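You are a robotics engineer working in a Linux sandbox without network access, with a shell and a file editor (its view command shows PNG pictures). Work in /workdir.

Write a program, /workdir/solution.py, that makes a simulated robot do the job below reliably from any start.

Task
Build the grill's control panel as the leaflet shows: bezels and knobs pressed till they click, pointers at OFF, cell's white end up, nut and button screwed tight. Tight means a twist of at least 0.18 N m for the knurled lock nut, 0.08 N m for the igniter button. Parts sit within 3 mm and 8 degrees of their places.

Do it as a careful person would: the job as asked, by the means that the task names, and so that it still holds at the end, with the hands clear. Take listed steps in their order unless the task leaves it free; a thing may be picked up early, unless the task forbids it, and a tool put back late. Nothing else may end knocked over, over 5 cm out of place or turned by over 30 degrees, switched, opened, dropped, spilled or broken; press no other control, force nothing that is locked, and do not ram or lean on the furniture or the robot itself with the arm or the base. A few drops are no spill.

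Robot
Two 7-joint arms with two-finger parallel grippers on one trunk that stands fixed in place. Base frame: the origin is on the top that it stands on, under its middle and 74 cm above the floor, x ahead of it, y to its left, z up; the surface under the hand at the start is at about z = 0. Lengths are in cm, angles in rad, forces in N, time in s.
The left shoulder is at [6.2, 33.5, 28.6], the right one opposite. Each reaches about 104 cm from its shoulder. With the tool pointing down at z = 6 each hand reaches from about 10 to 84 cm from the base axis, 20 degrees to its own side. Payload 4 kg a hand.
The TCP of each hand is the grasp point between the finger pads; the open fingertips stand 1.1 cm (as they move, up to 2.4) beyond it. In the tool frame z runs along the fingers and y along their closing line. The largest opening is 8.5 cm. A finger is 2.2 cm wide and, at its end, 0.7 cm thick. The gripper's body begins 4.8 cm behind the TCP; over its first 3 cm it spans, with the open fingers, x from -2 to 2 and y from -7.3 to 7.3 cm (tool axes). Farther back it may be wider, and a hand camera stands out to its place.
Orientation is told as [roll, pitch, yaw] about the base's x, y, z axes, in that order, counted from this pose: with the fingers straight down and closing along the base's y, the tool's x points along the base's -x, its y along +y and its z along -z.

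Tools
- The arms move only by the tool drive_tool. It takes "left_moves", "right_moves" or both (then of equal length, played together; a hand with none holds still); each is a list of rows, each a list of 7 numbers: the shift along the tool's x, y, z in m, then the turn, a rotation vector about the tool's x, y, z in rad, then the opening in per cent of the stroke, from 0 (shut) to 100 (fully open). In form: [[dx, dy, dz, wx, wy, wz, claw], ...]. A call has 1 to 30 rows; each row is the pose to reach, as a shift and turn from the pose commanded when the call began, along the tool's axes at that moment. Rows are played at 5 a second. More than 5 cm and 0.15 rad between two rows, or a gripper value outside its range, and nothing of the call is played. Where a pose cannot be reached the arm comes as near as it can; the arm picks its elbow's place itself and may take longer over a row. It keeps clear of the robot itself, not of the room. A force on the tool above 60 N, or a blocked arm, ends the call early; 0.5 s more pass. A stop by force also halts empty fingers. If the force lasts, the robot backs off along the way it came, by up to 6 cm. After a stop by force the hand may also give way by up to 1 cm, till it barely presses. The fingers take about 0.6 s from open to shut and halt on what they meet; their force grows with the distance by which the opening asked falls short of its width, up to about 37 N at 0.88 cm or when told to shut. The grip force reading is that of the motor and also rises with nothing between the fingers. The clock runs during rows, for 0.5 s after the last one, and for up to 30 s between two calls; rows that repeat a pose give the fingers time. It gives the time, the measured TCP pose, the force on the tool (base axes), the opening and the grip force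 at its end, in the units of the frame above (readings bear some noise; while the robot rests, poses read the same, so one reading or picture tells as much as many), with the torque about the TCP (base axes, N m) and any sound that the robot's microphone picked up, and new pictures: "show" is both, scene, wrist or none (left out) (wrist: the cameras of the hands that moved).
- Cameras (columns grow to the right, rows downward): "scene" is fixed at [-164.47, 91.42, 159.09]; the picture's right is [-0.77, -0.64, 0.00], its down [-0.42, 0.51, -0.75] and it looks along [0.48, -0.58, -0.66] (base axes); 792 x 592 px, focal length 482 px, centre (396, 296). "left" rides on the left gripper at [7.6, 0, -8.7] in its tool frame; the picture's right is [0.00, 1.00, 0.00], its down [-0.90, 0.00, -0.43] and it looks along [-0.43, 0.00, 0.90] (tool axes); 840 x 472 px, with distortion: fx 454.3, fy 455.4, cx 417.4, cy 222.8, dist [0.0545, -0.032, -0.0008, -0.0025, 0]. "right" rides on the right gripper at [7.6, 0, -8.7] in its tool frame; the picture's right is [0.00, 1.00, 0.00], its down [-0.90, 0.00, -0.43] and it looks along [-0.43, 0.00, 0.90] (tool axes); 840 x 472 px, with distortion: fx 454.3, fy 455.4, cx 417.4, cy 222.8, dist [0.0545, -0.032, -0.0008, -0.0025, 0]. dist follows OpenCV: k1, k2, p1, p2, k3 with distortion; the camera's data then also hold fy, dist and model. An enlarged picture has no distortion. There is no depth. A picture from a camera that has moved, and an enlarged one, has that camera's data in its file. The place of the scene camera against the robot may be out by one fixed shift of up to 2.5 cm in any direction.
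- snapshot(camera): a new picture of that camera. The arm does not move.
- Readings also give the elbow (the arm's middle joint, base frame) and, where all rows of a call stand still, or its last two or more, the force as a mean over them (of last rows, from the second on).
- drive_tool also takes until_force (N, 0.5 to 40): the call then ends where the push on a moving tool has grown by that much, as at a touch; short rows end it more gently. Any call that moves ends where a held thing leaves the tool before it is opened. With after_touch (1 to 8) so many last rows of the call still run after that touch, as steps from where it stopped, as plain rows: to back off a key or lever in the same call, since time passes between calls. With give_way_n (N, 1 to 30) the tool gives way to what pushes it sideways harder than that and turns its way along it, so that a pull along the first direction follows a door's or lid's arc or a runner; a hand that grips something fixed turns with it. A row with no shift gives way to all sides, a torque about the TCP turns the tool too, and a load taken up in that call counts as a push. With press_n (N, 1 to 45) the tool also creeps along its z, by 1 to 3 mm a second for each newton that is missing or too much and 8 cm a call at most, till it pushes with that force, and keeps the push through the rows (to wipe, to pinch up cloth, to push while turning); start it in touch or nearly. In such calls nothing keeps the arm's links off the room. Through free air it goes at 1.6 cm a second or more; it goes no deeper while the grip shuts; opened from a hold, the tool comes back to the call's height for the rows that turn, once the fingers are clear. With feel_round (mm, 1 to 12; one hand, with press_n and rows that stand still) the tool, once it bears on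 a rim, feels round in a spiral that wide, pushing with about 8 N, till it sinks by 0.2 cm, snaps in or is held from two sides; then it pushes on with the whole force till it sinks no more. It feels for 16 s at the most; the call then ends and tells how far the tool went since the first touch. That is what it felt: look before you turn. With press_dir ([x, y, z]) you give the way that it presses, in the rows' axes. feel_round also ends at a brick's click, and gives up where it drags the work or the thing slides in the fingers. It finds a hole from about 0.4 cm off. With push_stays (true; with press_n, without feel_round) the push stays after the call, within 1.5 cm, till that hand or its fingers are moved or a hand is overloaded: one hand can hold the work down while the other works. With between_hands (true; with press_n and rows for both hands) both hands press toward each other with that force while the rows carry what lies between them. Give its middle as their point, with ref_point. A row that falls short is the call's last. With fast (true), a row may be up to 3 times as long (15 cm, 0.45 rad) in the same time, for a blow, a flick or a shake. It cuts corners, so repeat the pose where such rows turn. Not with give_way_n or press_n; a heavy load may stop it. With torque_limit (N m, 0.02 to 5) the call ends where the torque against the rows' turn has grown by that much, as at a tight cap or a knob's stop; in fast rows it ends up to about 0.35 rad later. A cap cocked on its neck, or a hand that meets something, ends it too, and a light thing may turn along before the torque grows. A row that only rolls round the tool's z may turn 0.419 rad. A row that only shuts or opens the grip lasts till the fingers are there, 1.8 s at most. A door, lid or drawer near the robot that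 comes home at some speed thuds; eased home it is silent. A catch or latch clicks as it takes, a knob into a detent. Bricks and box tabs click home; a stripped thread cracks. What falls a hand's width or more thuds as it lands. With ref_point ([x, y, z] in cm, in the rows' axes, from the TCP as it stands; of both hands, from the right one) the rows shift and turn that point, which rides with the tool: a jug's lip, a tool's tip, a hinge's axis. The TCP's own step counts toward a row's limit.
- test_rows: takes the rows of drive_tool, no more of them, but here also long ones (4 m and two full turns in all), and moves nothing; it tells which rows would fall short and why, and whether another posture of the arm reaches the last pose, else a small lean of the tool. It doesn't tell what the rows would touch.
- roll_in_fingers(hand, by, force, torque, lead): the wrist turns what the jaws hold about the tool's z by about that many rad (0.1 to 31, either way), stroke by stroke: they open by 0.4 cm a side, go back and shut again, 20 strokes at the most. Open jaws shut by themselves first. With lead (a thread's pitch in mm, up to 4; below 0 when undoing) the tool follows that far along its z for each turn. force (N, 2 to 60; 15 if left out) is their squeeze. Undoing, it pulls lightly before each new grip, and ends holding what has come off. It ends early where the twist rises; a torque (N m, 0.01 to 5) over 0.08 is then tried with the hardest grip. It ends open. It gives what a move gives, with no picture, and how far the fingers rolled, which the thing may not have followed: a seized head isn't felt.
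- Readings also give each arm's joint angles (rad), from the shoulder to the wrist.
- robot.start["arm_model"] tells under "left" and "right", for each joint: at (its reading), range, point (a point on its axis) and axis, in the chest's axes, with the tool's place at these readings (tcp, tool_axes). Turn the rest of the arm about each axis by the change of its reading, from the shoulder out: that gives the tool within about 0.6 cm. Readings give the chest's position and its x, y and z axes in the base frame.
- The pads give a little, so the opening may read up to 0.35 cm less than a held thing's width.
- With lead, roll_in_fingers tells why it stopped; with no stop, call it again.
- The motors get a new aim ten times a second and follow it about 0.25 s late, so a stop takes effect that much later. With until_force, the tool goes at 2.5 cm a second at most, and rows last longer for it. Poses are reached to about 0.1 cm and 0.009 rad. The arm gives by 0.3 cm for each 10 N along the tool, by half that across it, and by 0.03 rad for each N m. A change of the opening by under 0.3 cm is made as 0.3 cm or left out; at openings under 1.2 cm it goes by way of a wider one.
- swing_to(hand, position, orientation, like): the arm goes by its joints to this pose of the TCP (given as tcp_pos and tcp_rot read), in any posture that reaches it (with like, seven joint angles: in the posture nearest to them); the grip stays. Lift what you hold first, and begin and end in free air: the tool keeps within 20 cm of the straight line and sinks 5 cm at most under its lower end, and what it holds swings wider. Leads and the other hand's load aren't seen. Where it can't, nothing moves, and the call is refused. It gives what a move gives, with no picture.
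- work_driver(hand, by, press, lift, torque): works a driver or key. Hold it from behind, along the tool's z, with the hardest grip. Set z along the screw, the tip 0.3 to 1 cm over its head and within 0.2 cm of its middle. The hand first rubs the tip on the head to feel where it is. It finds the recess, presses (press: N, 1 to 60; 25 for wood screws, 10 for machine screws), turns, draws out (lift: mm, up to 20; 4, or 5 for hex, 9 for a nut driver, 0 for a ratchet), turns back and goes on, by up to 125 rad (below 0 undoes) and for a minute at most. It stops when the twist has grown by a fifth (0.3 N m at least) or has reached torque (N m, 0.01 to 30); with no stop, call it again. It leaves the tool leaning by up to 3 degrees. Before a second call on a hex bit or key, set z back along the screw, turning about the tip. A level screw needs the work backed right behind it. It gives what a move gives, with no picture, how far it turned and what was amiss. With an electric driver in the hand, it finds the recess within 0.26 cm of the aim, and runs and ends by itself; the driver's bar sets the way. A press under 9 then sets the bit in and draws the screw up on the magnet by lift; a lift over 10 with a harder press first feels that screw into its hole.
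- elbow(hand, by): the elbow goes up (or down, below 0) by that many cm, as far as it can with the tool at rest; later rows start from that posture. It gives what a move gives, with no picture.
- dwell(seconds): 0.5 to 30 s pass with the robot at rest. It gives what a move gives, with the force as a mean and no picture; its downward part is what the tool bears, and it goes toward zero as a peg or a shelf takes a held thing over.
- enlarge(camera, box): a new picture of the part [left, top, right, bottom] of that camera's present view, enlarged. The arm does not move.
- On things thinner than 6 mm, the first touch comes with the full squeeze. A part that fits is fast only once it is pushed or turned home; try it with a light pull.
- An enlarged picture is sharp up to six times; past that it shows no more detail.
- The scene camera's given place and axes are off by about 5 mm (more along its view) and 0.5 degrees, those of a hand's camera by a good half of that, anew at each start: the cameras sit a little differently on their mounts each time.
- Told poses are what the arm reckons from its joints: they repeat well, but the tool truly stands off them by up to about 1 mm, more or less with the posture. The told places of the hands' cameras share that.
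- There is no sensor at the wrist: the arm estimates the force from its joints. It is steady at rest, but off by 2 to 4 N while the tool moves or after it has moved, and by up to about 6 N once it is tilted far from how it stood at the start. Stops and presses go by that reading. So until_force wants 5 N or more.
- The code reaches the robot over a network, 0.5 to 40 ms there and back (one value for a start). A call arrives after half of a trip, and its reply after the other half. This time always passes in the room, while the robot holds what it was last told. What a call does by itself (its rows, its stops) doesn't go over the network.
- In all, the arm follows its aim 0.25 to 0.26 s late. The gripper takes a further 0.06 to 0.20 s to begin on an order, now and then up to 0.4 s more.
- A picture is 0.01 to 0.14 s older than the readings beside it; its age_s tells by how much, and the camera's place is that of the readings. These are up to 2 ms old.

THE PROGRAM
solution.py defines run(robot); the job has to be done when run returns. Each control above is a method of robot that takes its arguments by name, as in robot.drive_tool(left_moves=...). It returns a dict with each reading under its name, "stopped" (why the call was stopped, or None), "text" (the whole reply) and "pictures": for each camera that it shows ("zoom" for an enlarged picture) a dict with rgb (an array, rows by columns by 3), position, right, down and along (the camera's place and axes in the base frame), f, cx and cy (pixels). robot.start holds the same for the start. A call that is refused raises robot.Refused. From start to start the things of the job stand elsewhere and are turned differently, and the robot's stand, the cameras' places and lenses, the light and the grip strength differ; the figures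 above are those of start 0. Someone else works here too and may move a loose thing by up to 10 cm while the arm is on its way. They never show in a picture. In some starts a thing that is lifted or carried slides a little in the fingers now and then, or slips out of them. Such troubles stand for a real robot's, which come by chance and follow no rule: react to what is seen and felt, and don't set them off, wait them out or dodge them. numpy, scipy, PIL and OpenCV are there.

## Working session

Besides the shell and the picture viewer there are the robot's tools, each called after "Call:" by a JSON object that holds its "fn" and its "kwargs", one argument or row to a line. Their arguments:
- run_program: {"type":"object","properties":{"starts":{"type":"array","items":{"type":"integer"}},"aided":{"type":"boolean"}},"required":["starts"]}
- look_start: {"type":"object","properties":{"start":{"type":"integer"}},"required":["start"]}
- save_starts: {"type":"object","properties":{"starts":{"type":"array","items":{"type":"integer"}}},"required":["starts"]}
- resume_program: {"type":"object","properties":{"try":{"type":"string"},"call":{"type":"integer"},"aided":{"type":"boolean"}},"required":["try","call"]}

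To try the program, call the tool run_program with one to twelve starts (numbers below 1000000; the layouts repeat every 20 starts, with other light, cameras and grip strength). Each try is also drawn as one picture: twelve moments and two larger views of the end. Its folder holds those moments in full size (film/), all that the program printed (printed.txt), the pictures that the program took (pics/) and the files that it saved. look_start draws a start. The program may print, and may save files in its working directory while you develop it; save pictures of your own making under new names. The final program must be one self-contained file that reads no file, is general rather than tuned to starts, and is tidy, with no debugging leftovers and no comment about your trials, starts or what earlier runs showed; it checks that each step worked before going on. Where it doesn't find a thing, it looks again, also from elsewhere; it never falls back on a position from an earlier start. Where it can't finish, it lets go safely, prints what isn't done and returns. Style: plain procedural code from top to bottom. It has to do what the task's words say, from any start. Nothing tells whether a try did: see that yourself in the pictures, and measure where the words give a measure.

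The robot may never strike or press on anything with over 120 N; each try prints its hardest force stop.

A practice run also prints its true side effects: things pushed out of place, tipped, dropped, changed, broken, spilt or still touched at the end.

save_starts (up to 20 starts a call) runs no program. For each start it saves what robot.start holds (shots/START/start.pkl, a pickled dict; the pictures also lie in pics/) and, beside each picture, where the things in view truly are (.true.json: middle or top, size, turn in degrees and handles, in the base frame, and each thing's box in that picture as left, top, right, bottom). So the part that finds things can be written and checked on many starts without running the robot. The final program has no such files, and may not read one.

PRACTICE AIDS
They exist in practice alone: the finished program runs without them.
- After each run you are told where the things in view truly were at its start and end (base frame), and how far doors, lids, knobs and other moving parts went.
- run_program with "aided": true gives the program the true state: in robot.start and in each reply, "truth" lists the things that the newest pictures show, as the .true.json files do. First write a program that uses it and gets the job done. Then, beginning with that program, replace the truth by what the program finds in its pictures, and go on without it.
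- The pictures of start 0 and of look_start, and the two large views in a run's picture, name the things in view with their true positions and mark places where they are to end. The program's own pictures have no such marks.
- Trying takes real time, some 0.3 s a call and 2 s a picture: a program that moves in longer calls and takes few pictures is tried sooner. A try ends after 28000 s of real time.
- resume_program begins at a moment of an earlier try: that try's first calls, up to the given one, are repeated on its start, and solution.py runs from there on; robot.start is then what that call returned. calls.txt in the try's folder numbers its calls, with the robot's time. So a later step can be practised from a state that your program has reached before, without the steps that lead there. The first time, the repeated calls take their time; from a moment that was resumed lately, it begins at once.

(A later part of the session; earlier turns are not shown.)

```bash
cd /workdir; ls -la . src dev; cat src/a_head.py src/b_motion.py
```

```text
.:
total 52
drwxr-xr-x  8 agent agent 4096 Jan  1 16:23 .
drwxr-xr-x 22 root  root  4096 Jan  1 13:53 ..
drwxr-xr-x  2 agent agent 4096 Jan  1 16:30 dev
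-rw-r--r--  1 agent agent  768 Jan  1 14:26 lay.py
drwxr-xr-x  2 agent agent 4096 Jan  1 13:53 pics
drwxr-xr-x 44 agent agent 4096 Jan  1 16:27 runs
drwxr-xr-x 22 agent agent 4096 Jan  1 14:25 shots
-rw-r--r--  1 agent agent 8943 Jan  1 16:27 solution.py
drwxr-xr-x  2 agent agent 4096 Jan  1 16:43 src
drwxr-xr-x  3 agent agent 4096 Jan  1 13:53 start0

dev:
total 48
drwxr-xr-x 2 agent agent 4096 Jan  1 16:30 .
drwxr-xr-x 8 agent agent 4096 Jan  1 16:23 ..
-rw-r--r-- 1 agent agent 1913 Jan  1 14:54 base.py
-rw-r--r-- 1 agent agent  867 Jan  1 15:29 data.py
-rw-r--r-- 1 agent agent 1667 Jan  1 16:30 data2.py
-rwxr-xr-x 1 agent agent  198 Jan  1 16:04 lg.sh
-rw-r--r-- 1 agent agent 2376 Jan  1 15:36 mech.py
-rw-r--r-- 1 agent agent 3363 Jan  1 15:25 motion.py
-rw-r--r-- 1 agent agent  992 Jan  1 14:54 sheet.py
-rw-r--r-- 1 agent agent 1270 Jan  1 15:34 show.py
-rw-r--r-- 1 agent agent 4478 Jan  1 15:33 vision.py

src:
total 60
drwxr-xr-x 2 agent agent  4096 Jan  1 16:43 .
drwxr-xr-x 8 agent agent  4096 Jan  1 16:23 ..
-rw-r--r-- 1 agent agent  2383 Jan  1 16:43 a_head.py
-rw-r--r-- 1 agent agent  5632 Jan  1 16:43 b_motion.py
-rw-r--r-- 1 agent agent  6907 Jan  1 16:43 c_parts.py
-rw-r--r-- 1 agent agent 11996 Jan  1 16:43 d_vision.py
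-rw-r--r-- 1 agent agent  5237 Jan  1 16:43 e_room.py
-rw-r--r-- 1 agent agent  9425 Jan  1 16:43 f_survey.py
"""Builds the grill's control panel on its jig, in the leaflet's order.

Lengths are in cm, angles in rad. A tool pose is (x, y, z, yaw, pitch); the pitch is about the closing line.
"""
import math

import cv2
import numpy as np
from scipy import ndimage
from scipy.optimize import least_squares
from scipy.spatial.distance import cdist
from scipy.spatial.transform import Rotation
import pickle, os, json, time  # dev
LOG = open('log.txt', 'w')  # dev
def log(*a): print(f"[{world['now']['clock']:.0f}]" if 'now' in world else '', *[np.round(v, 3).tolist() if isinstance(v, (np.ndarray, float, np.floating)) else v for v in a], file=LOG, flush=True)  # dev

TAU = 2 * math.pi
SIDE = {'left': 1, 'right': -1}
OTHER = {'left': 'right', 'right': 'left'}
FULL_OPENING = 8.5
WRIST = 31.0
UPPER_ARM, FOREARM = 42.1, 31.4
HIGH = 40.0

world = {}


class Unfinished(Exception):
    """The job cannot go on; the message says why."""

NAMES = {'valve': 'gas valve', 'module': 'igniter module', 'cell': 'igniter cell', 'nut': 'knurled lock nut', 'button': 'igniter button', 'bezel': 'knob bezel', 'knob': 'control knob', 'panel': 'control panel'}  # dev
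HEIGHT = {'valve': 6.4, 'module': 7.4, 'cell': 5, 'nut': 1, 'button': 2.5, 'bezel': 1.3, 'knob': 3.2, 'panel': 3.3}  # dev
TRUTH, SAVED = {}, []  # dev
def true_place(t, kind):  # dev
    a = math.radians(t['yaw']) + math.pi / 2; back = {'valve': 1.2, 'panel': 2.9}.get(kind, 0)  # dev
    return np.array([t['centre'][0] - back * math.cos(a), t['centre'][1] - back * math.sin(a), t['centre'][2] - HEIGHT[kind] / 2, a]), t['tilt']  # dev
def versus_truth(kind, place, fresh=False):  # dev
    all_ = [true_place(t, kind) for t in (world['now'].get('truth', []) if fresh else TRUTH.values()) if t['name'] == NAMES[kind]]  # dev
    if not all_: return ''  # dev
    p, tilt = min(all_, key=lambda q: np.linalg.norm(q[0][:2] - place[:2])); e = place - p; e[3] = wrap(e[3] * 2) / 2 if kind == 'module' else wrap(e[3]) * ('keyed' in PARTS[kind])  # dev
    return f'ERR {np.round(e, 2).tolist()} tilt {tilt}'  # dev
def save(tag, view, **more):  # dev
    SAVED.append(tag); pickle.dump(dict({k: v for k, v in view.items() if k not in ('colours', 'soft')}, rgb=cv2.imencode('.png', view['rgb'])[1], tag=tag, truth=world['now'].get('truth'), mount=world['mount'], wood=world['wood'], **more), open(f'v{len(SAVED):03d}_{tag}.pkl', 'wb'))  # dev


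# ---------------------------------------------------------------- the arms

def wrap(angle):
    return (angle + math.pi) % TAU - math.pi


def turned(yaw=0.0, pitch=0.0, roll=0.0):
    return Rotation.from_euler('xyz', [roll, pitch, yaw]).as_matrix()


def tool_axes(pose):
    return turned(*pose[3:]) * [-1.0, 1.0, -1.0]


def heading(yaw):
    return np.array([math.cos(yaw), math.sin(yaw)])


def fingertip(opening):
    """How far the fingertips stand beyond the TCP."""
    return math.sqrt(5.71 ** 2 - (opening / 2 - 0.49) ** 2) - 3.2


def shoulder(hand):
    return np.array(world['shoulders'][hand])


def wrist(hand, pose):
    """The wrist's place, counted from the shoulder."""
    lean = WRIST * math.sin(pose[4]) * heading(pose[3])
    return np.array([pose[0] + lean[0], pose[1] + lean[1], pose[2] + WRIST * math.cos(pose[4])]) - shoulder(hand)


def azimuth(hand, pose):
    x, y, _ = wrist(hand, pose)
    return math.atan2(y, x)


def wound(hand, pose):
    """The same pose, its yaw counted so that the last joint stays within its range."""
    pose = np.array(pose, float)
    pose[3] = azimuth(hand, pose) + (pose[3] - azimuth(hand, pose)) % TAU
    return pose


def note(reply):
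    world['now'] = reply
    world['heard'] += [line for line in reply['text'].splitlines() if line.startswith('heard')]
    if any(line.startswith('heard') for line in reply['text'].splitlines()): log(world['heard'][-1])  # dev
    return reply


def reading(hand, name):
    return world['now'][hand + '_' + name]


def measured(hand):
    """The tool's (x, y, z, yaw, pitch, roll), its yaw counted as the wrist is wound."""
    roll, pitch, yaw = reading(hand, 'tcp_rot')
    pose = np.array([*reading(hand, 'tcp_pos'), yaw, pitch, roll], float)
    joints = reading(hand, 'joint angles')
    about = azimuth(hand, pose) + math.pi - SIDE[hand] * (joints[6] + joints[4] * math.cos(joints[5]))
    pose[3] = about + wrap(yaw - about)
    return pose


def here(hand):
    return measured(hand)[:5]


def raised(pose, by):
    return np.array(pose, float) + [0, 0, by, 0, 0]


def rows_to(hand, poses, opening):
    now = measured(hand)
    axes = tool_axes(now)
    claw = min(100.0, 100 * opening / FULL_OPENING)
    return {hand + '_moves': [[*(axes.T @ (pose[:3] - now[:3]) / 100).tolist(),
                               *Rotation.from_matrix(axes.T @ tool_axes(pose)).as_rotvec().tolist(), claw]
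                              for pose in np.array(poses, float)]}


def in_steps(start, poses, step):
    steps = []
    for end in np.array(poses, float):
        change = end - start
        count = math.ceil(max(np.linalg.norm(change[:3]) / step, np.linalg.norm(change[3:]) / 0.12, 1e-6))
        steps += [start + change * k / count for k in range(1, count + 1)]
        start = end
    return steps


def move(robot, hand, poses, opening, step=3.5, **options):
    """Goes through the poses in straight lines; False if something stopped the hand."""
    world['opening'][hand] = opening
    steps = in_steps(here(hand), poses, step)
    while steps:
        count = min(24, len(steps))
        reply = note(robot.drive_tool(**rows_to(hand, steps[:count], opening), **options))
        if reply['stopped']:
            log('move stopped', hand, reply['stopped'], here(hand), steps[count - 1])  # dev
            return False
        steps = in_steps(here(hand), steps[count:], 1.3 * step) if steps[count:] else []
    return True


def settle(robot, hand, pose, opening):
    """Takes out what is left between the measured pose and the wanted one."""
    for _ in range(3):
        miss = measured(hand) - [*pose, 0.0]
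        if np.abs(miss[:3]).max() < 0.035 and np.abs(wrap(miss[3:])).max() < 0.003:
            break
        move(robot, hand, [pose], opening)
    return np.linalg.norm(here(hand)[:3] - pose[:3]) < 0.3


def natural_joints(hand, pose):
    """The posture with the elbow straight above the line from shoulder to wrist."""
    reach = wrist(hand, pose)
    length = np.linalg.norm(reach)
    bend = math.acos(np.clip((length ** 2 - UPPER_ARM ** 2 - FOREARM ** 2) / (2 * UPPER_ARM * FOREARM), -1, 1))
    lean = math.acos(reach[2] / length) - math.atan2(FOREARM * math.sin(bend), UPPER_ARM + FOREARM * math.cos(bend))
    twist = (pose[3] - azimuth(hand, pose)) % TAU
    return [-SIDE[hand] * azimuth(hand, pose), lean, 0.0, bend, 0.0, math.pi - lean - bend, SIDE[hand] * (math.pi - twist)]


def swing(robot, hand, pose):
    try:
        note(robot.swing_to(hand=hand, position=[float(v) for v in pose[:3]],
                            orientation=[0.0, float(pose[4]), float(wrap(pose[3]))],
                            like=[float(v) for v in natural_joints(hand, pose)]))
    except robot.Refused as why:
        log('swing refused', hand, np.array(pose), why)  # dev
        return False
    return np.linalg.norm(here(hand)[:3] - pose[:3]) < 1.0


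def arc(hand, start, end, z):
    """Poses at height z from one pose to another: nearly straight, but round the shoulder."""
    a, b = wrist(hand, start)[:2], wrist(hand, end)[:2]
    least = min(26.0, np.linalg.norm(a), np.linalg.norm(b))
    count = math.ceil(max(np.linalg.norm(b - a) / 9, abs(end[3] - start[3]) / 0.9, 1))
    poses = []
    for t in np.linspace(0, 1, count + 1):
        yaw, pitch = start[3:] + t * (end[3:] - start[3:])
        turn = azimuth(hand, start) + t * (azimuth(hand, end) - azimuth(hand, start))
        place = shoulder(hand)[:2] + max(least, np.linalg.norm(a + t * (b - a))) * heading(turn)
        poses.append(np.array([*(place - WRIST * math.sin(pitch) * heading(yaw)), z, yaw, pitch]))
    return poses
```

```bash
cd /workdir; cat src/c_parts.py src/d_vision.py
```

```text
# ---------------------------------------------------------------- the things
# Each thing is described in its own frame: z up from its foot, x toward the far side once it is built in.
# The jig and the panel have their origin on the igniter's axis.
# A point of an outline is (x, y, z) and the edge's direction there.

def ring(radius, z, count=12, x=0.0, y=0.0):
    a = np.arange(count) * TAU / count
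    return np.column_stack([x + radius * np.cos(a), y + radius * np.sin(a), z + 0 * a, -np.sin(a), np.cos(a), 0 * a])


def stroke(start, end, count=8):
    start, along = np.array(start, float), np.subtract(end, start)
    return np.hstack([start + np.linspace(0, 1, count)[:, None] * along, np.tile(along / np.linalg.norm(along), (count, 1))])


def oblong(half_x, half_y, z, count=8):
    a, b = 0.8 * half_x, 0.8 * half_y
    return np.vstack([stroke((s * half_x, -b, z), (s * half_x, b, z), count) for s in (-1, 1)]
                     + [stroke((-a, s * half_y, z), (a, s * half_y, z), count) for s in (-1, 1)])


def joined(*outlines):
    return np.vstack(outlines)


ROW_X = 2.9
ROW_Y = (18.5, 8.5, -8.5, -18.5)

# A thing is known by its marks: a colour, where it shows, and the share of those points that is enough.
# The first list does not depend on how the thing is turned, the second does.
MARKS = {
    'hole': ([('dark', ring(0.2, 3.2, 6), 1), ('undark', ring(0.75, 3.2), 1), ('grey', ring(0.75, 3.2), 0.8)], []),
    'jig': ([('orange', joined(ring(1.7, 2.6), ring(2.3, 2.6)), 0.5), ('plain', ring(0.6, 1.8), 0.6),
             ('grey', ring(3.0, 3.2, 24), 0.2)],
            [('orange', oblong(1.65, 2.27, 2.6, 4), 0.9), ('grey', stroke((ROW_X, -7, 3.2), (ROW_X, 7, 3.2)), 1),
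             ('plain', stroke((ROW_X + 2, -7, 2), (ROW_X + 2, 7, 2)), 0.7),
             ('dark', joined(*[ring(0.15, 3.2, 4, ROW_X, y) for y in ROW_Y[1:3]]), 1)]),
    'panel': ([('grey', ring(1.6, 1.5), 1), ('plain', ring(0.5, 1.4), 1), ('grey', ring(2.3, 1.5), 1)],
              [('plain', joined(*[ring(1.1, 1.4, 8, ROW_X, y) for y in ROW_Y[1:3]]), 1),
               ('grey', joined(*[ring(2.1, 1.5, 8, ROW_X, y) for y in ROW_Y[1:3]]), 1),
               ('grey', stroke((ROW_X, -5, 1.5), (ROW_X, 5, 1.5)), 1)]),
    'valve': ([('brass', ring(1.05, 3.2), 0.7), ('pale', ring(0.6, 4.0), 0.7),
               ('brass', stroke((0, 0, 5.2), (0, 0, 6.3), 3), 0.9)],
              [('brass', stroke((1.7, 0, 2.4), (3.3, 0, 2.4), 5), 1),
               ('wood', joined(*[stroke((2.2, y, 2.4), (3.4, y, 2.4), 3) for y in (-1.1, 1.1)]), 0.8)]),
    'module': ([('black', ring(0.4, 7.4, 6), 1), ('grey', ring(1.25, 4.8), 1), ('plain', ring(3.6, 2.4), 0.6)],
               [('grey', oblong(1.15, 1.75, 4.8, 4), 1), ('plain', oblong(1.8, 2.4, 4.8, 4), 0.9)]),
    'nut': ([('grey', ring(1.38, 0.9), 1), ('plain', ring(0.45, 0.5, 6), 1), ('plain', ring(2.2, 0.5), 1)], []),
    'cell': ([('white', ring(0.4, 5.0, 6), 1), ('green', stroke((0, 0, 0.3), (0, 0, 2), 4), 0.6),
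              ('plain', ring(1.3, 5.0), 0.7)], []),
    'button': ([('red', ring(0.6, 2.5, 6), 1), ('dark', ring(1.3, 1.7), 0.8), ('plain', ring(2.2, 1.0), 0.8)], []),
    'bezel': ([('grey', ring(1.5, 0.6), 1), ('plain', ring(0.5, 0.3, 6), 1), ('plain', ring(3.4, 0.6), 1),
               ('grey', ring(2.15, 0.7), 1)], []),
    'knob': ([('grey', joined(ring(0.3, 3.2, 6), ring(1.6, 3.2)), 0.9), ('orange', ring(1.3, 3.2, 32), 0.035),
              ('plain', ring(3.0, 2.0), 0.8)],
             [('orange', stroke((0.8, 0, 3.2), (1.6, 0, 3.2), 4), 0.9)]),
}

# The edges by which a thing is measured.
OUTLINES = {
    'hole': ring(0.45, 3.2, 24),
    'valve': joined(oblong(1.35, 1.1, 3.4), ring(0.8, 4.0, 16), ring(0.4, 6.4, 12)),
    'module': joined(oblong(1.4, 2.0, 4.8), ring(1.05, 7.4, 16), ring(0.8, 7.4, 24)),
    'panel': joined(ring(1.17, 1.5, 24), *[ring(1.65, 1.5, 24, ROW_X, y) for y in ROW_Y]),
    'nut': joined(ring(1.65, 1.0, 24), ring(1.1, 1.0, 24)),
    'cell': ring(0.7, 5.0, 32),
    'button': ring(1.0, 2.45, 32),
    'bezel': joined(ring(1.05, 0.7, 32), ring(2.55, 1.3, 32)),
    'knob': joined(ring(1.95, 3.2, 36), *[stroke((0.6, y, 3.25), (1.8, y, 3.25)) for y in (-0.18, 0.18)]),
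}
OUTLINES['pocket'] = joined(oblong(1.85, 2.5, 2.6), oblong(1.45, 2.05, 2.6))
OUTLINES['neck'] = joined(ring(1.05, 8.6, 24), ring(0.8, 8.6, 24))
OUTLINES['capped neck'] = joined(ring(1.05, 8.6, 24), ring(0.7, 9.0, 16))
OUTLINES['cut-out'] = ring(1.65, 6.3, 36)
OUTLINES['stem'] = joined(ring(0.8, 6.0, 20), ring(0.4, 8.4, 20))

# The room that a thing takes, as upright posts (x, y, top, radius).
BULK = {
    'jig': [(ROW_X, y, top, radius) for top, radius in ((1.2, 5.3), (3.2, 1.0)) for y in np.arange(-20.0, 20.1)]
           + [(x, y, 6.0, 1.25) for x in np.arange(-0.4, 6.3, 1.1) for y in (-22.9, 22.9)]
           + [(ROW_X, y, 7.3, 0.3) for y in (-22.9, 22.9)] + [(0, y, 2.6, 2.0) for y in (-0.7, 0.7)],
    'panel': [(ROW_X, y, 1.5, 5.5) for y in np.arange(-20.0, 20.1, 2)] + [(8.25, y, 3.3, 0.2) for y in np.arange(-24.0, 24.1)],
    'valve': [(0, 0, 3.4, 1.6), (0, 0, 6.4, 0.5), (2.8, 0, 2.9, 1.0)],
    'module': [(0, -0.7, 4.8, 1.7), (0, 0.7, 4.8, 1.7), (0, 0, 7.4, 1.05)],
    'nut': [(0, 0, 1.0, 1.7)],
    'cell': [(0, 0, 5.0, 0.7)],
    'button': [(0, 0, 2.5, 1.45)],
    'bezel': [(0, 0, 1.3, 2.9)],
    'knob': [(0, 0, 3.2, 2.25)],
}

# The parts in the leaflet's order.
#   seats: where they go, in the jig's frame       target: the outline looked at there before the part goes in
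#   entry: the height over the seat at which it can first touch      rest: how high it may stay after a light push
#   grip: width, height of the fingertips, x       faces: the tool's yaws against the part, if it has flat faces
#   handle: a round place to take it by when it is only moved aside
#   keyed: the turns at which it fits, if it is not the same all round
ROW = [(ROW_X, y) for y in ROW_Y]
QUARTERS = (TAU / 4, 3 * TAU / 4)
PARTS = {
    'valve': dict(seats=ROW, z=2.0, target='hole', entry=1.4, rest=0.25, grip=(2.2, 1.55, 0), faces=(0, math.pi),
                  handle=(0.75, 4.6, 0), keyed=(0,)),
    'module': dict(seats=[(0, 0)], z=1.2, target='pocket', entry=2.1, rest=0.3, grip=(2.8, 2.6, 0), faces=QUARTERS,
                   handle=(2.05, 5.4, 0), keyed=(0, math.pi)),
    'panel': dict(seats=[(0, 0)], z=4.8, target=None, entry=3.9, rest=0.3, grip=(0.3, 1.75, 8.25), faces=QUARTERS, keyed=(0,)),
    'nut': dict(seats=[(0, 0)], z=6.3, target='neck', entry=2.3, rest=1.1, grip=(3.35, 0.22, 0)),
    'cell': dict(seats=[(0, 0)], z=4.0, target='neck', entry=4.6, rest=1.4, grip=(1.4, 3.8, 0)),
    'button': dict(seats=[(0, 0)], z=7.65, target='capped neck', entry=1.4, rest=0.85, grip=(2.85, 0.4, 0)),
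    'bezel': dict(seats=ROW, z=5.92, target='cut-out', entry=2.5, rest=0.3, grip=(5.7, 0.5, 0)),
    'knob': dict(seats=ROW, z=6.8, target='stem', entry=1.6, rest=0.45, grip=(4.5, 1.2, 0), keyed=(0,)),
}


# ---------------------------------------------------------------- the pictures

def ramp(value, zero, one):
    return np.clip((value - zero) / (one - zero), 0, 1)


def hues(rgb):
    """Red over green, green over blue, and brightness, all as logarithms."""
    logs = np.log(cv2.GaussianBlur(rgb.astype(np.float32), (0, 0), 0.7) + 4)
    return np.dstack([logs[..., 0] - logs[..., 1], logs[..., 1] - logs[..., 2], logs.mean(2)])


def wood_hue(views):
    """The bench's colour as this camera shows it: the commonest brown in its pictures."""
    seen = np.concatenate([hues(view['rgb'])[:280:4, ::4].reshape(-1, 3) for view in views])
    brown = seen[(seen[:, 0] > 0.12) & (seen[:, 1] > 0.22) & (seen[:, 2] > 3.4)]
    hue = np.median(brown, 0)
    for _ in range(3):
        hue = np.median(brown[np.abs(brown - hue)[:, :2].max(1) < 0.08], 0)
    return hue


def colours(view):
    """How much each pixel looks like each material, judged against the bench's wood."""
    if 'colours' not in view:
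        a, b, light = np.moveaxis(hues(view['rgb']) - world['wood'][view['hand']], 2, 0)
        bleached, reddish = -1.35 * a - 1.89 * b, 0.81 * a - 0.58 * b
        grey = ramp(bleached, 0.3, 0.6) * ramp(np.abs(reddish), 0.18, 0.09)
        green = ramp(reddish, -0.12, -0.22) * ramp(a, -0.18, -0.3)
        maps = {'grey': grey, 'white': grey * ramp(light, -0.3, 0.1), 'green': green,
                'plain': ramp(bleached, 0.6, 0.3) * ramp(np.abs(reddish), 0.25, 0.12),
                'wood': ramp(np.abs(bleached), 0.6, 0.3) * ramp(np.abs(reddish), 0.11, 0.06),
                'brass': ramp(reddish, -0.04, -0.1) * ramp(bleached, 0.75, 0.4) * (1 - green),
                'pale': ramp(bleached, 0.0, 0.5), 'orange': ramp(reddish, 0.04, 0.13), 'red': ramp(reddish, 0.3, 0.5),
                'dark': ramp(light, -0.1, -0.5), 'undark': ramp(light, -1.2, -0.6),
                'black': ramp(light, -0.8, -1.4)}
        view['colours'] = {name: (255 * image).astype(np.uint8) for name, image in maps.items()}
    return view['colours']


def as_view(picture, hand, tool, opening):
    view = {name: picture[name] for name in ('rgb', 'f', 'fy', 'cx', 'cy', 'dist')}
    return dict(view, hand=hand, tool=tool, opening=opening, position=np.array(picture['position'], float),
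                axes=np.column_stack([picture['right'], picture['down'], picture['along']]).astype(float))


def look(robot, hand):
    picture = note(robot.snapshot(camera=hand))['pictures'][hand]
    TRUTH.update({(t['name'], tuple(t['centre'])): t for t in world['now'].get('truth', [])})  # dev
    return as_view(picture, hand, measured(hand), reading(hand, 'opening'))


def camera(view, mount=None):
    """The camera's place and axes, corrected by how it was found to sit on its mount."""
    mount = world['mount'][view['hand']] if mount is None else mount
    return view['position'] + view['axes'] @ mount[:3], view['axes'] @ Rotation.from_rotvec(mount[3:6]).as_matrix()


def project(view, points, mount=None):
    position, axes = camera(view, mount)
    seen = (points - position) @ axes
    depth = np.maximum(seen[..., 2], 1e-3)
    x, y = seen[..., 0] / depth, seen[..., 1] / depth
    k1, k2, p1, p2 = view['dist'][:4]
    r2 = np.minimum(x * x + y * y, 2.0)
    gain = 1 + k1 * r2 + k2 * r2 * r2
    x, y = x * gain + 2 * p1 * x * y + p2 * (r2 + 2 * x * x), y * gain + p1 * (r2 + 2 * y * y) + 2 * p2 * x * y
    return np.stack([view['cx'] + view['f'] * x, view['cy'] + view['fy'] * y], -1)


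def shown(view, pixels):
    """Whether these pixels lie in the picture and clear of the fingers."""
    u, v = pixels[..., 0], pixels[..., 1]
    height, width = view['rgb'].shape[:2]
    free = (v < view['cy'] + 34 + 3 * view['opening']) | (np.abs(u - view['cx']) < 16 * view['opening'])
    return free & (u > 2) & (u < width - 3) & (v > 2) & (v < height - 3)


def sample(image, pixels):
    flat = pixels.reshape(-1, 2).astype(np.float32)
    grid = np.resize(flat, (len(flat) // 1024 + 1, 1024, 2))
    values = cv2.remap(image, grid, None, cv2.INTER_LINEAR, borderMode=cv2.BORDER_REPLICATE)
    return values.reshape(-1, *image.shape[2:])[:len(flat)].reshape(pixels.shape[:-1] + image.shape[2:])


def spread(points, places):
    """The points of a thing for each of its places (x, y, z, yaw)."""
    x, y, z, yaw = np.moveaxis(np.asarray(places, float), -1, 0)[..., None]
    c, s = np.cos(yaw), np.sin(yaw)
    return np.stack([x + c * points[:, 0] - s * points[:, 1], y + s * points[:, 0] + c * points[:, 1], z + points[:, 2]], -1)


def likeness(views, marks, places):
    """From 0 to 1, how well each place shows the marks, in the two views that show them best."""
    scores = np.zeros((len(views), len(places)), np.float32)
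    for view, score in zip(views, scores):
        alive = np.flatnonzero(shown(view, project(view, places[:, :3] + [0, 0, marks[0][1][0, 2]])))
        product = np.ones(len(alive))
        for colour, points, enough in marks:
            pixels = project(view, spread(points, places[alive]))
            visible = shown(view, pixels)
            share = (sample(colours(view)[colour], pixels) * visible).sum(1) / np.maximum(visible.sum(1), 0.5 * len(points))
            product = product * np.minimum(share / 255 / enough, 1) * (0.9 + 0.1 * share / 255)
            alive, product = alive[product > 0.02], product[product > 0.02]
        score[alive] = product ** (2 / len(marks))
    return np.sort(scores, 0)[-2:].mean(0)


def lattice(half, step, turns=(0.0,)):
    axis = np.arange(-half, half + step / 2, step)
    return np.stack(np.meshgrid(axis, axis, 0.0, turns, indexing='ij'), -1).reshape(-1, 4)


def search(views, kind, middle, half, count):
    """The likeliest places of a kind of thing in a square round middle, best first, each with its likeness."""
    round_marks, turned_marks = MARKS[kind]
    places = lattice(half, 0.3) + [*middle[:3], 0.0]
    scores = likeness(views, round_marks, places)
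    steps = [(lattice(0.6, 0.3, np.arange(0, TAU, 0.07)), 1.0), (lattice(0.3, 0.1, np.arange(-4, 5) * 0.03), 0.98)]
    found = []
    while len(found) < count and scores.max() > 0.1:
        place = places[scores.argmax()]
        scores[np.linalg.norm(places[:, :2] - place[:2], axis=1) < 2.5] = 0
        for shifts, share in steps if turned_marks else [(lattice(0.6, 0.1), 0.98)]:
            near = likeness(views, round_marks + turned_marks, place + shifts)
            place = place + (shifts[near.argmax()] if share == 1 else shifts[near >= share * near.max()].mean(0))
        found.append((float(near.max()), place))
    return sorted(found, key=lambda item: -item[0])


def edge_hits(view, outline, reach):
    """For each point of an outline the nearest strong edge across it: where, its normal per cm, and how strong."""
    if 'soft' not in view:
        view['soft'] = cv2.GaussianBlur(np.sqrt(view['rgb'].astype(np.float32) / 255 + 0.01), (0, 0), 0.7)
    pixels = project(view, outline[:, :3])
    along = project(view, outline[:, :3] + 0.01 * outline[:, 3:]) - pixels
    along /= np.linalg.norm(along, axis=1, keepdims=True) + 1e-9
    across = along[:, ::-1] * [-1, 1]
    scale = view['f'] / np.linalg.norm(outline[:, :3].mean(0) - view['position'])
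    span = max(1.5, reach * scale)
    offsets = np.arange(-math.ceil(span) - 2, math.ceil(span) + 2.1, 0.5)
    lines = pixels[:, None] + offsets[:, None] * across[:, None]
    profile = sum(sample(view['soft'], lines + k * along[:, None]) for k in (-1.5, 0, 1.5)) / 3
    slope = np.linalg.norm(profile[:, 4:] - profile[:, :-4], axis=2)
    before, at, after, offsets = slope[:, :-2], slope[:, 1:-1], slope[:, 2:], offsets[3:-3]
    strength = at * (at >= before) * (at >= after)
    best = np.arange(len(outline)), np.argmax(strength * np.exp(-(offsets / span) ** 2), 1)
    bend = np.minimum(before - 2 * at + after, -1e-9)
    offset = offsets[best[1]] + 0.25 * np.clip((before - after)[best] / bend[best], -1, 1)
    return pixels + offset[:, None] * across, across / scale, strength[best] ** 2 / (strength[best] ** 2 + 0.025 ** 2)


def moved(outline, place, axes=np.eye(3)):
    """An outline set at (x, y, z, yaw), or in general at a point with further axes."""
    axes = axes @ turned(place[3])
    return np.hstack([outline[:, :3] @ axes.T + place[:3], outline[:, 3:] @ axes.T])


def fit_outline(view, model, count, reaches=(0.3, 0.15, 0.08), held=False):
    """The changes that lay model(changes) on the picture's edges, and the share of it that then lies on one."""
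    changes = np.zeros(count)
    for reach in reaches:
        outline = model(changes)
        hits, normals, strength = edge_hits(view, outline, reach)
        visible = shown(view, hits) | held

        def misses(changes):
            return ((project(view, model(changes)[:, :3]) - hits) * normals).sum(1)

        for _ in range(3):
            miss = misses(changes)
            slopes = np.column_stack([(misses(changes + nudge) - miss) / 1e-4 for nudge in 1e-4 * np.eye(count)])
            weight = visible * strength / (1 + (miss / (0.4 * reach)) ** 2) ** 2
            changes -= np.linalg.solve(slopes.T @ (slopes * weight[:, None]) + 0.02 * np.eye(count),
                                       slopes.T @ (weight * miss) + 0.02 * changes)
    return changes, float((visible * strength * (np.abs(misses(changes)) < 0.07)).sum() / max(visible.sum(), 12))


def measure(view, kind, guess, half, least=0.45):
    """The exact place of the thing that one close view shows near guess, or None."""
    found = search([view], kind, guess, half, 1)
    if not found or found[0][0] < least:
        return None
    place = found[0][1]
    free = np.eye(4)[[0, 1, 3] if MARKS[kind][1] else [0, 1]]
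    changes, share = fit_outline(view, lambda c: moved(OUTLINES[kind], place + c @ free), len(free))
    view['last'] = (found[0][0], share, changes)  # dev
    return place + changes @ free if share > 0.3 else None


def stereo_points(view, others):
    """Points that stand clear of the bench, found by matching one view against its neighbours height by height."""
    def flat(view):
        lens = np.array([[view['f'], 0, view['cx']], [0, view['fy'], view['cy']], [0, 0, 1]])
        small = lens / [[3], [3], [1]]
        size = (view['rgb'].shape[1] // 3, view['rgb'].shape[0] // 3)
        pixels = np.dstack(cv2.initUndistortRectifyMap(lens, np.array(view['dist']), None, small, size, cv2.CV_32FC1))
        image = sample(np.log(cv2.GaussianBlur(view['rgb'].astype(np.float32), (0, 0), 1.6) + 10), pixels)
        position, axes = camera(view)
        return image - cv2.blur(image, (9, 9)), shown(view, pixels).astype(np.float32), position, axes @ np.linalg.inv(small)

    def local(image):
        return cv2.blur(cv2.transform(image, np.ones((1, 3))), (7, 7))

    image, valid, position, rays = flat(view)
    others = [flat(other) for other in others]
    size, energy = valid.shape[::-1], local(image * image)
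    heights = np.arange(0, 29, 0.4)
    match = np.zeros((len(heights), len(others), *valid.shape), np.float32)
    for k, z in enumerate(heights):
        for j, (image2, valid2, position2, rays2) in enumerate(others):
            warp = np.linalg.inv(rays2) @ (rays + np.outer(position - position2, rays[2]) / (z - position[2]))
            moved, seen = (cv2.warpPerspective(a, warp, size, flags=cv2.INTER_LINEAR | cv2.WARP_INVERSE_MAP) for a in (image2, valid2))
            match[k, j] = 2 * local(image * moved) / (energy + local(moved * moved) + 0.002) * (cv2.blur(seen, (7, 7)) > 0.99)
    match = np.sort(match, 1)[:, -2:].mean(1)
    best = match.argmax(0)
    rival = np.where(np.abs(np.arange(len(heights))[:, None, None] - best) > 4, match, 0).max(0)
    v, u = np.nonzero((match.max(0) > np.maximum(0.6, rival + 0.15)) & (heights[best] > 1.5) & (cv2.blur(valid, (7, 7)) > 0.99))
    directions = np.column_stack([u, v, np.ones(len(u))]) @ rays.T
    return position + directions * ((heights[best[v, u]] - position[2]) / directions[:, 2])[:, None]
```

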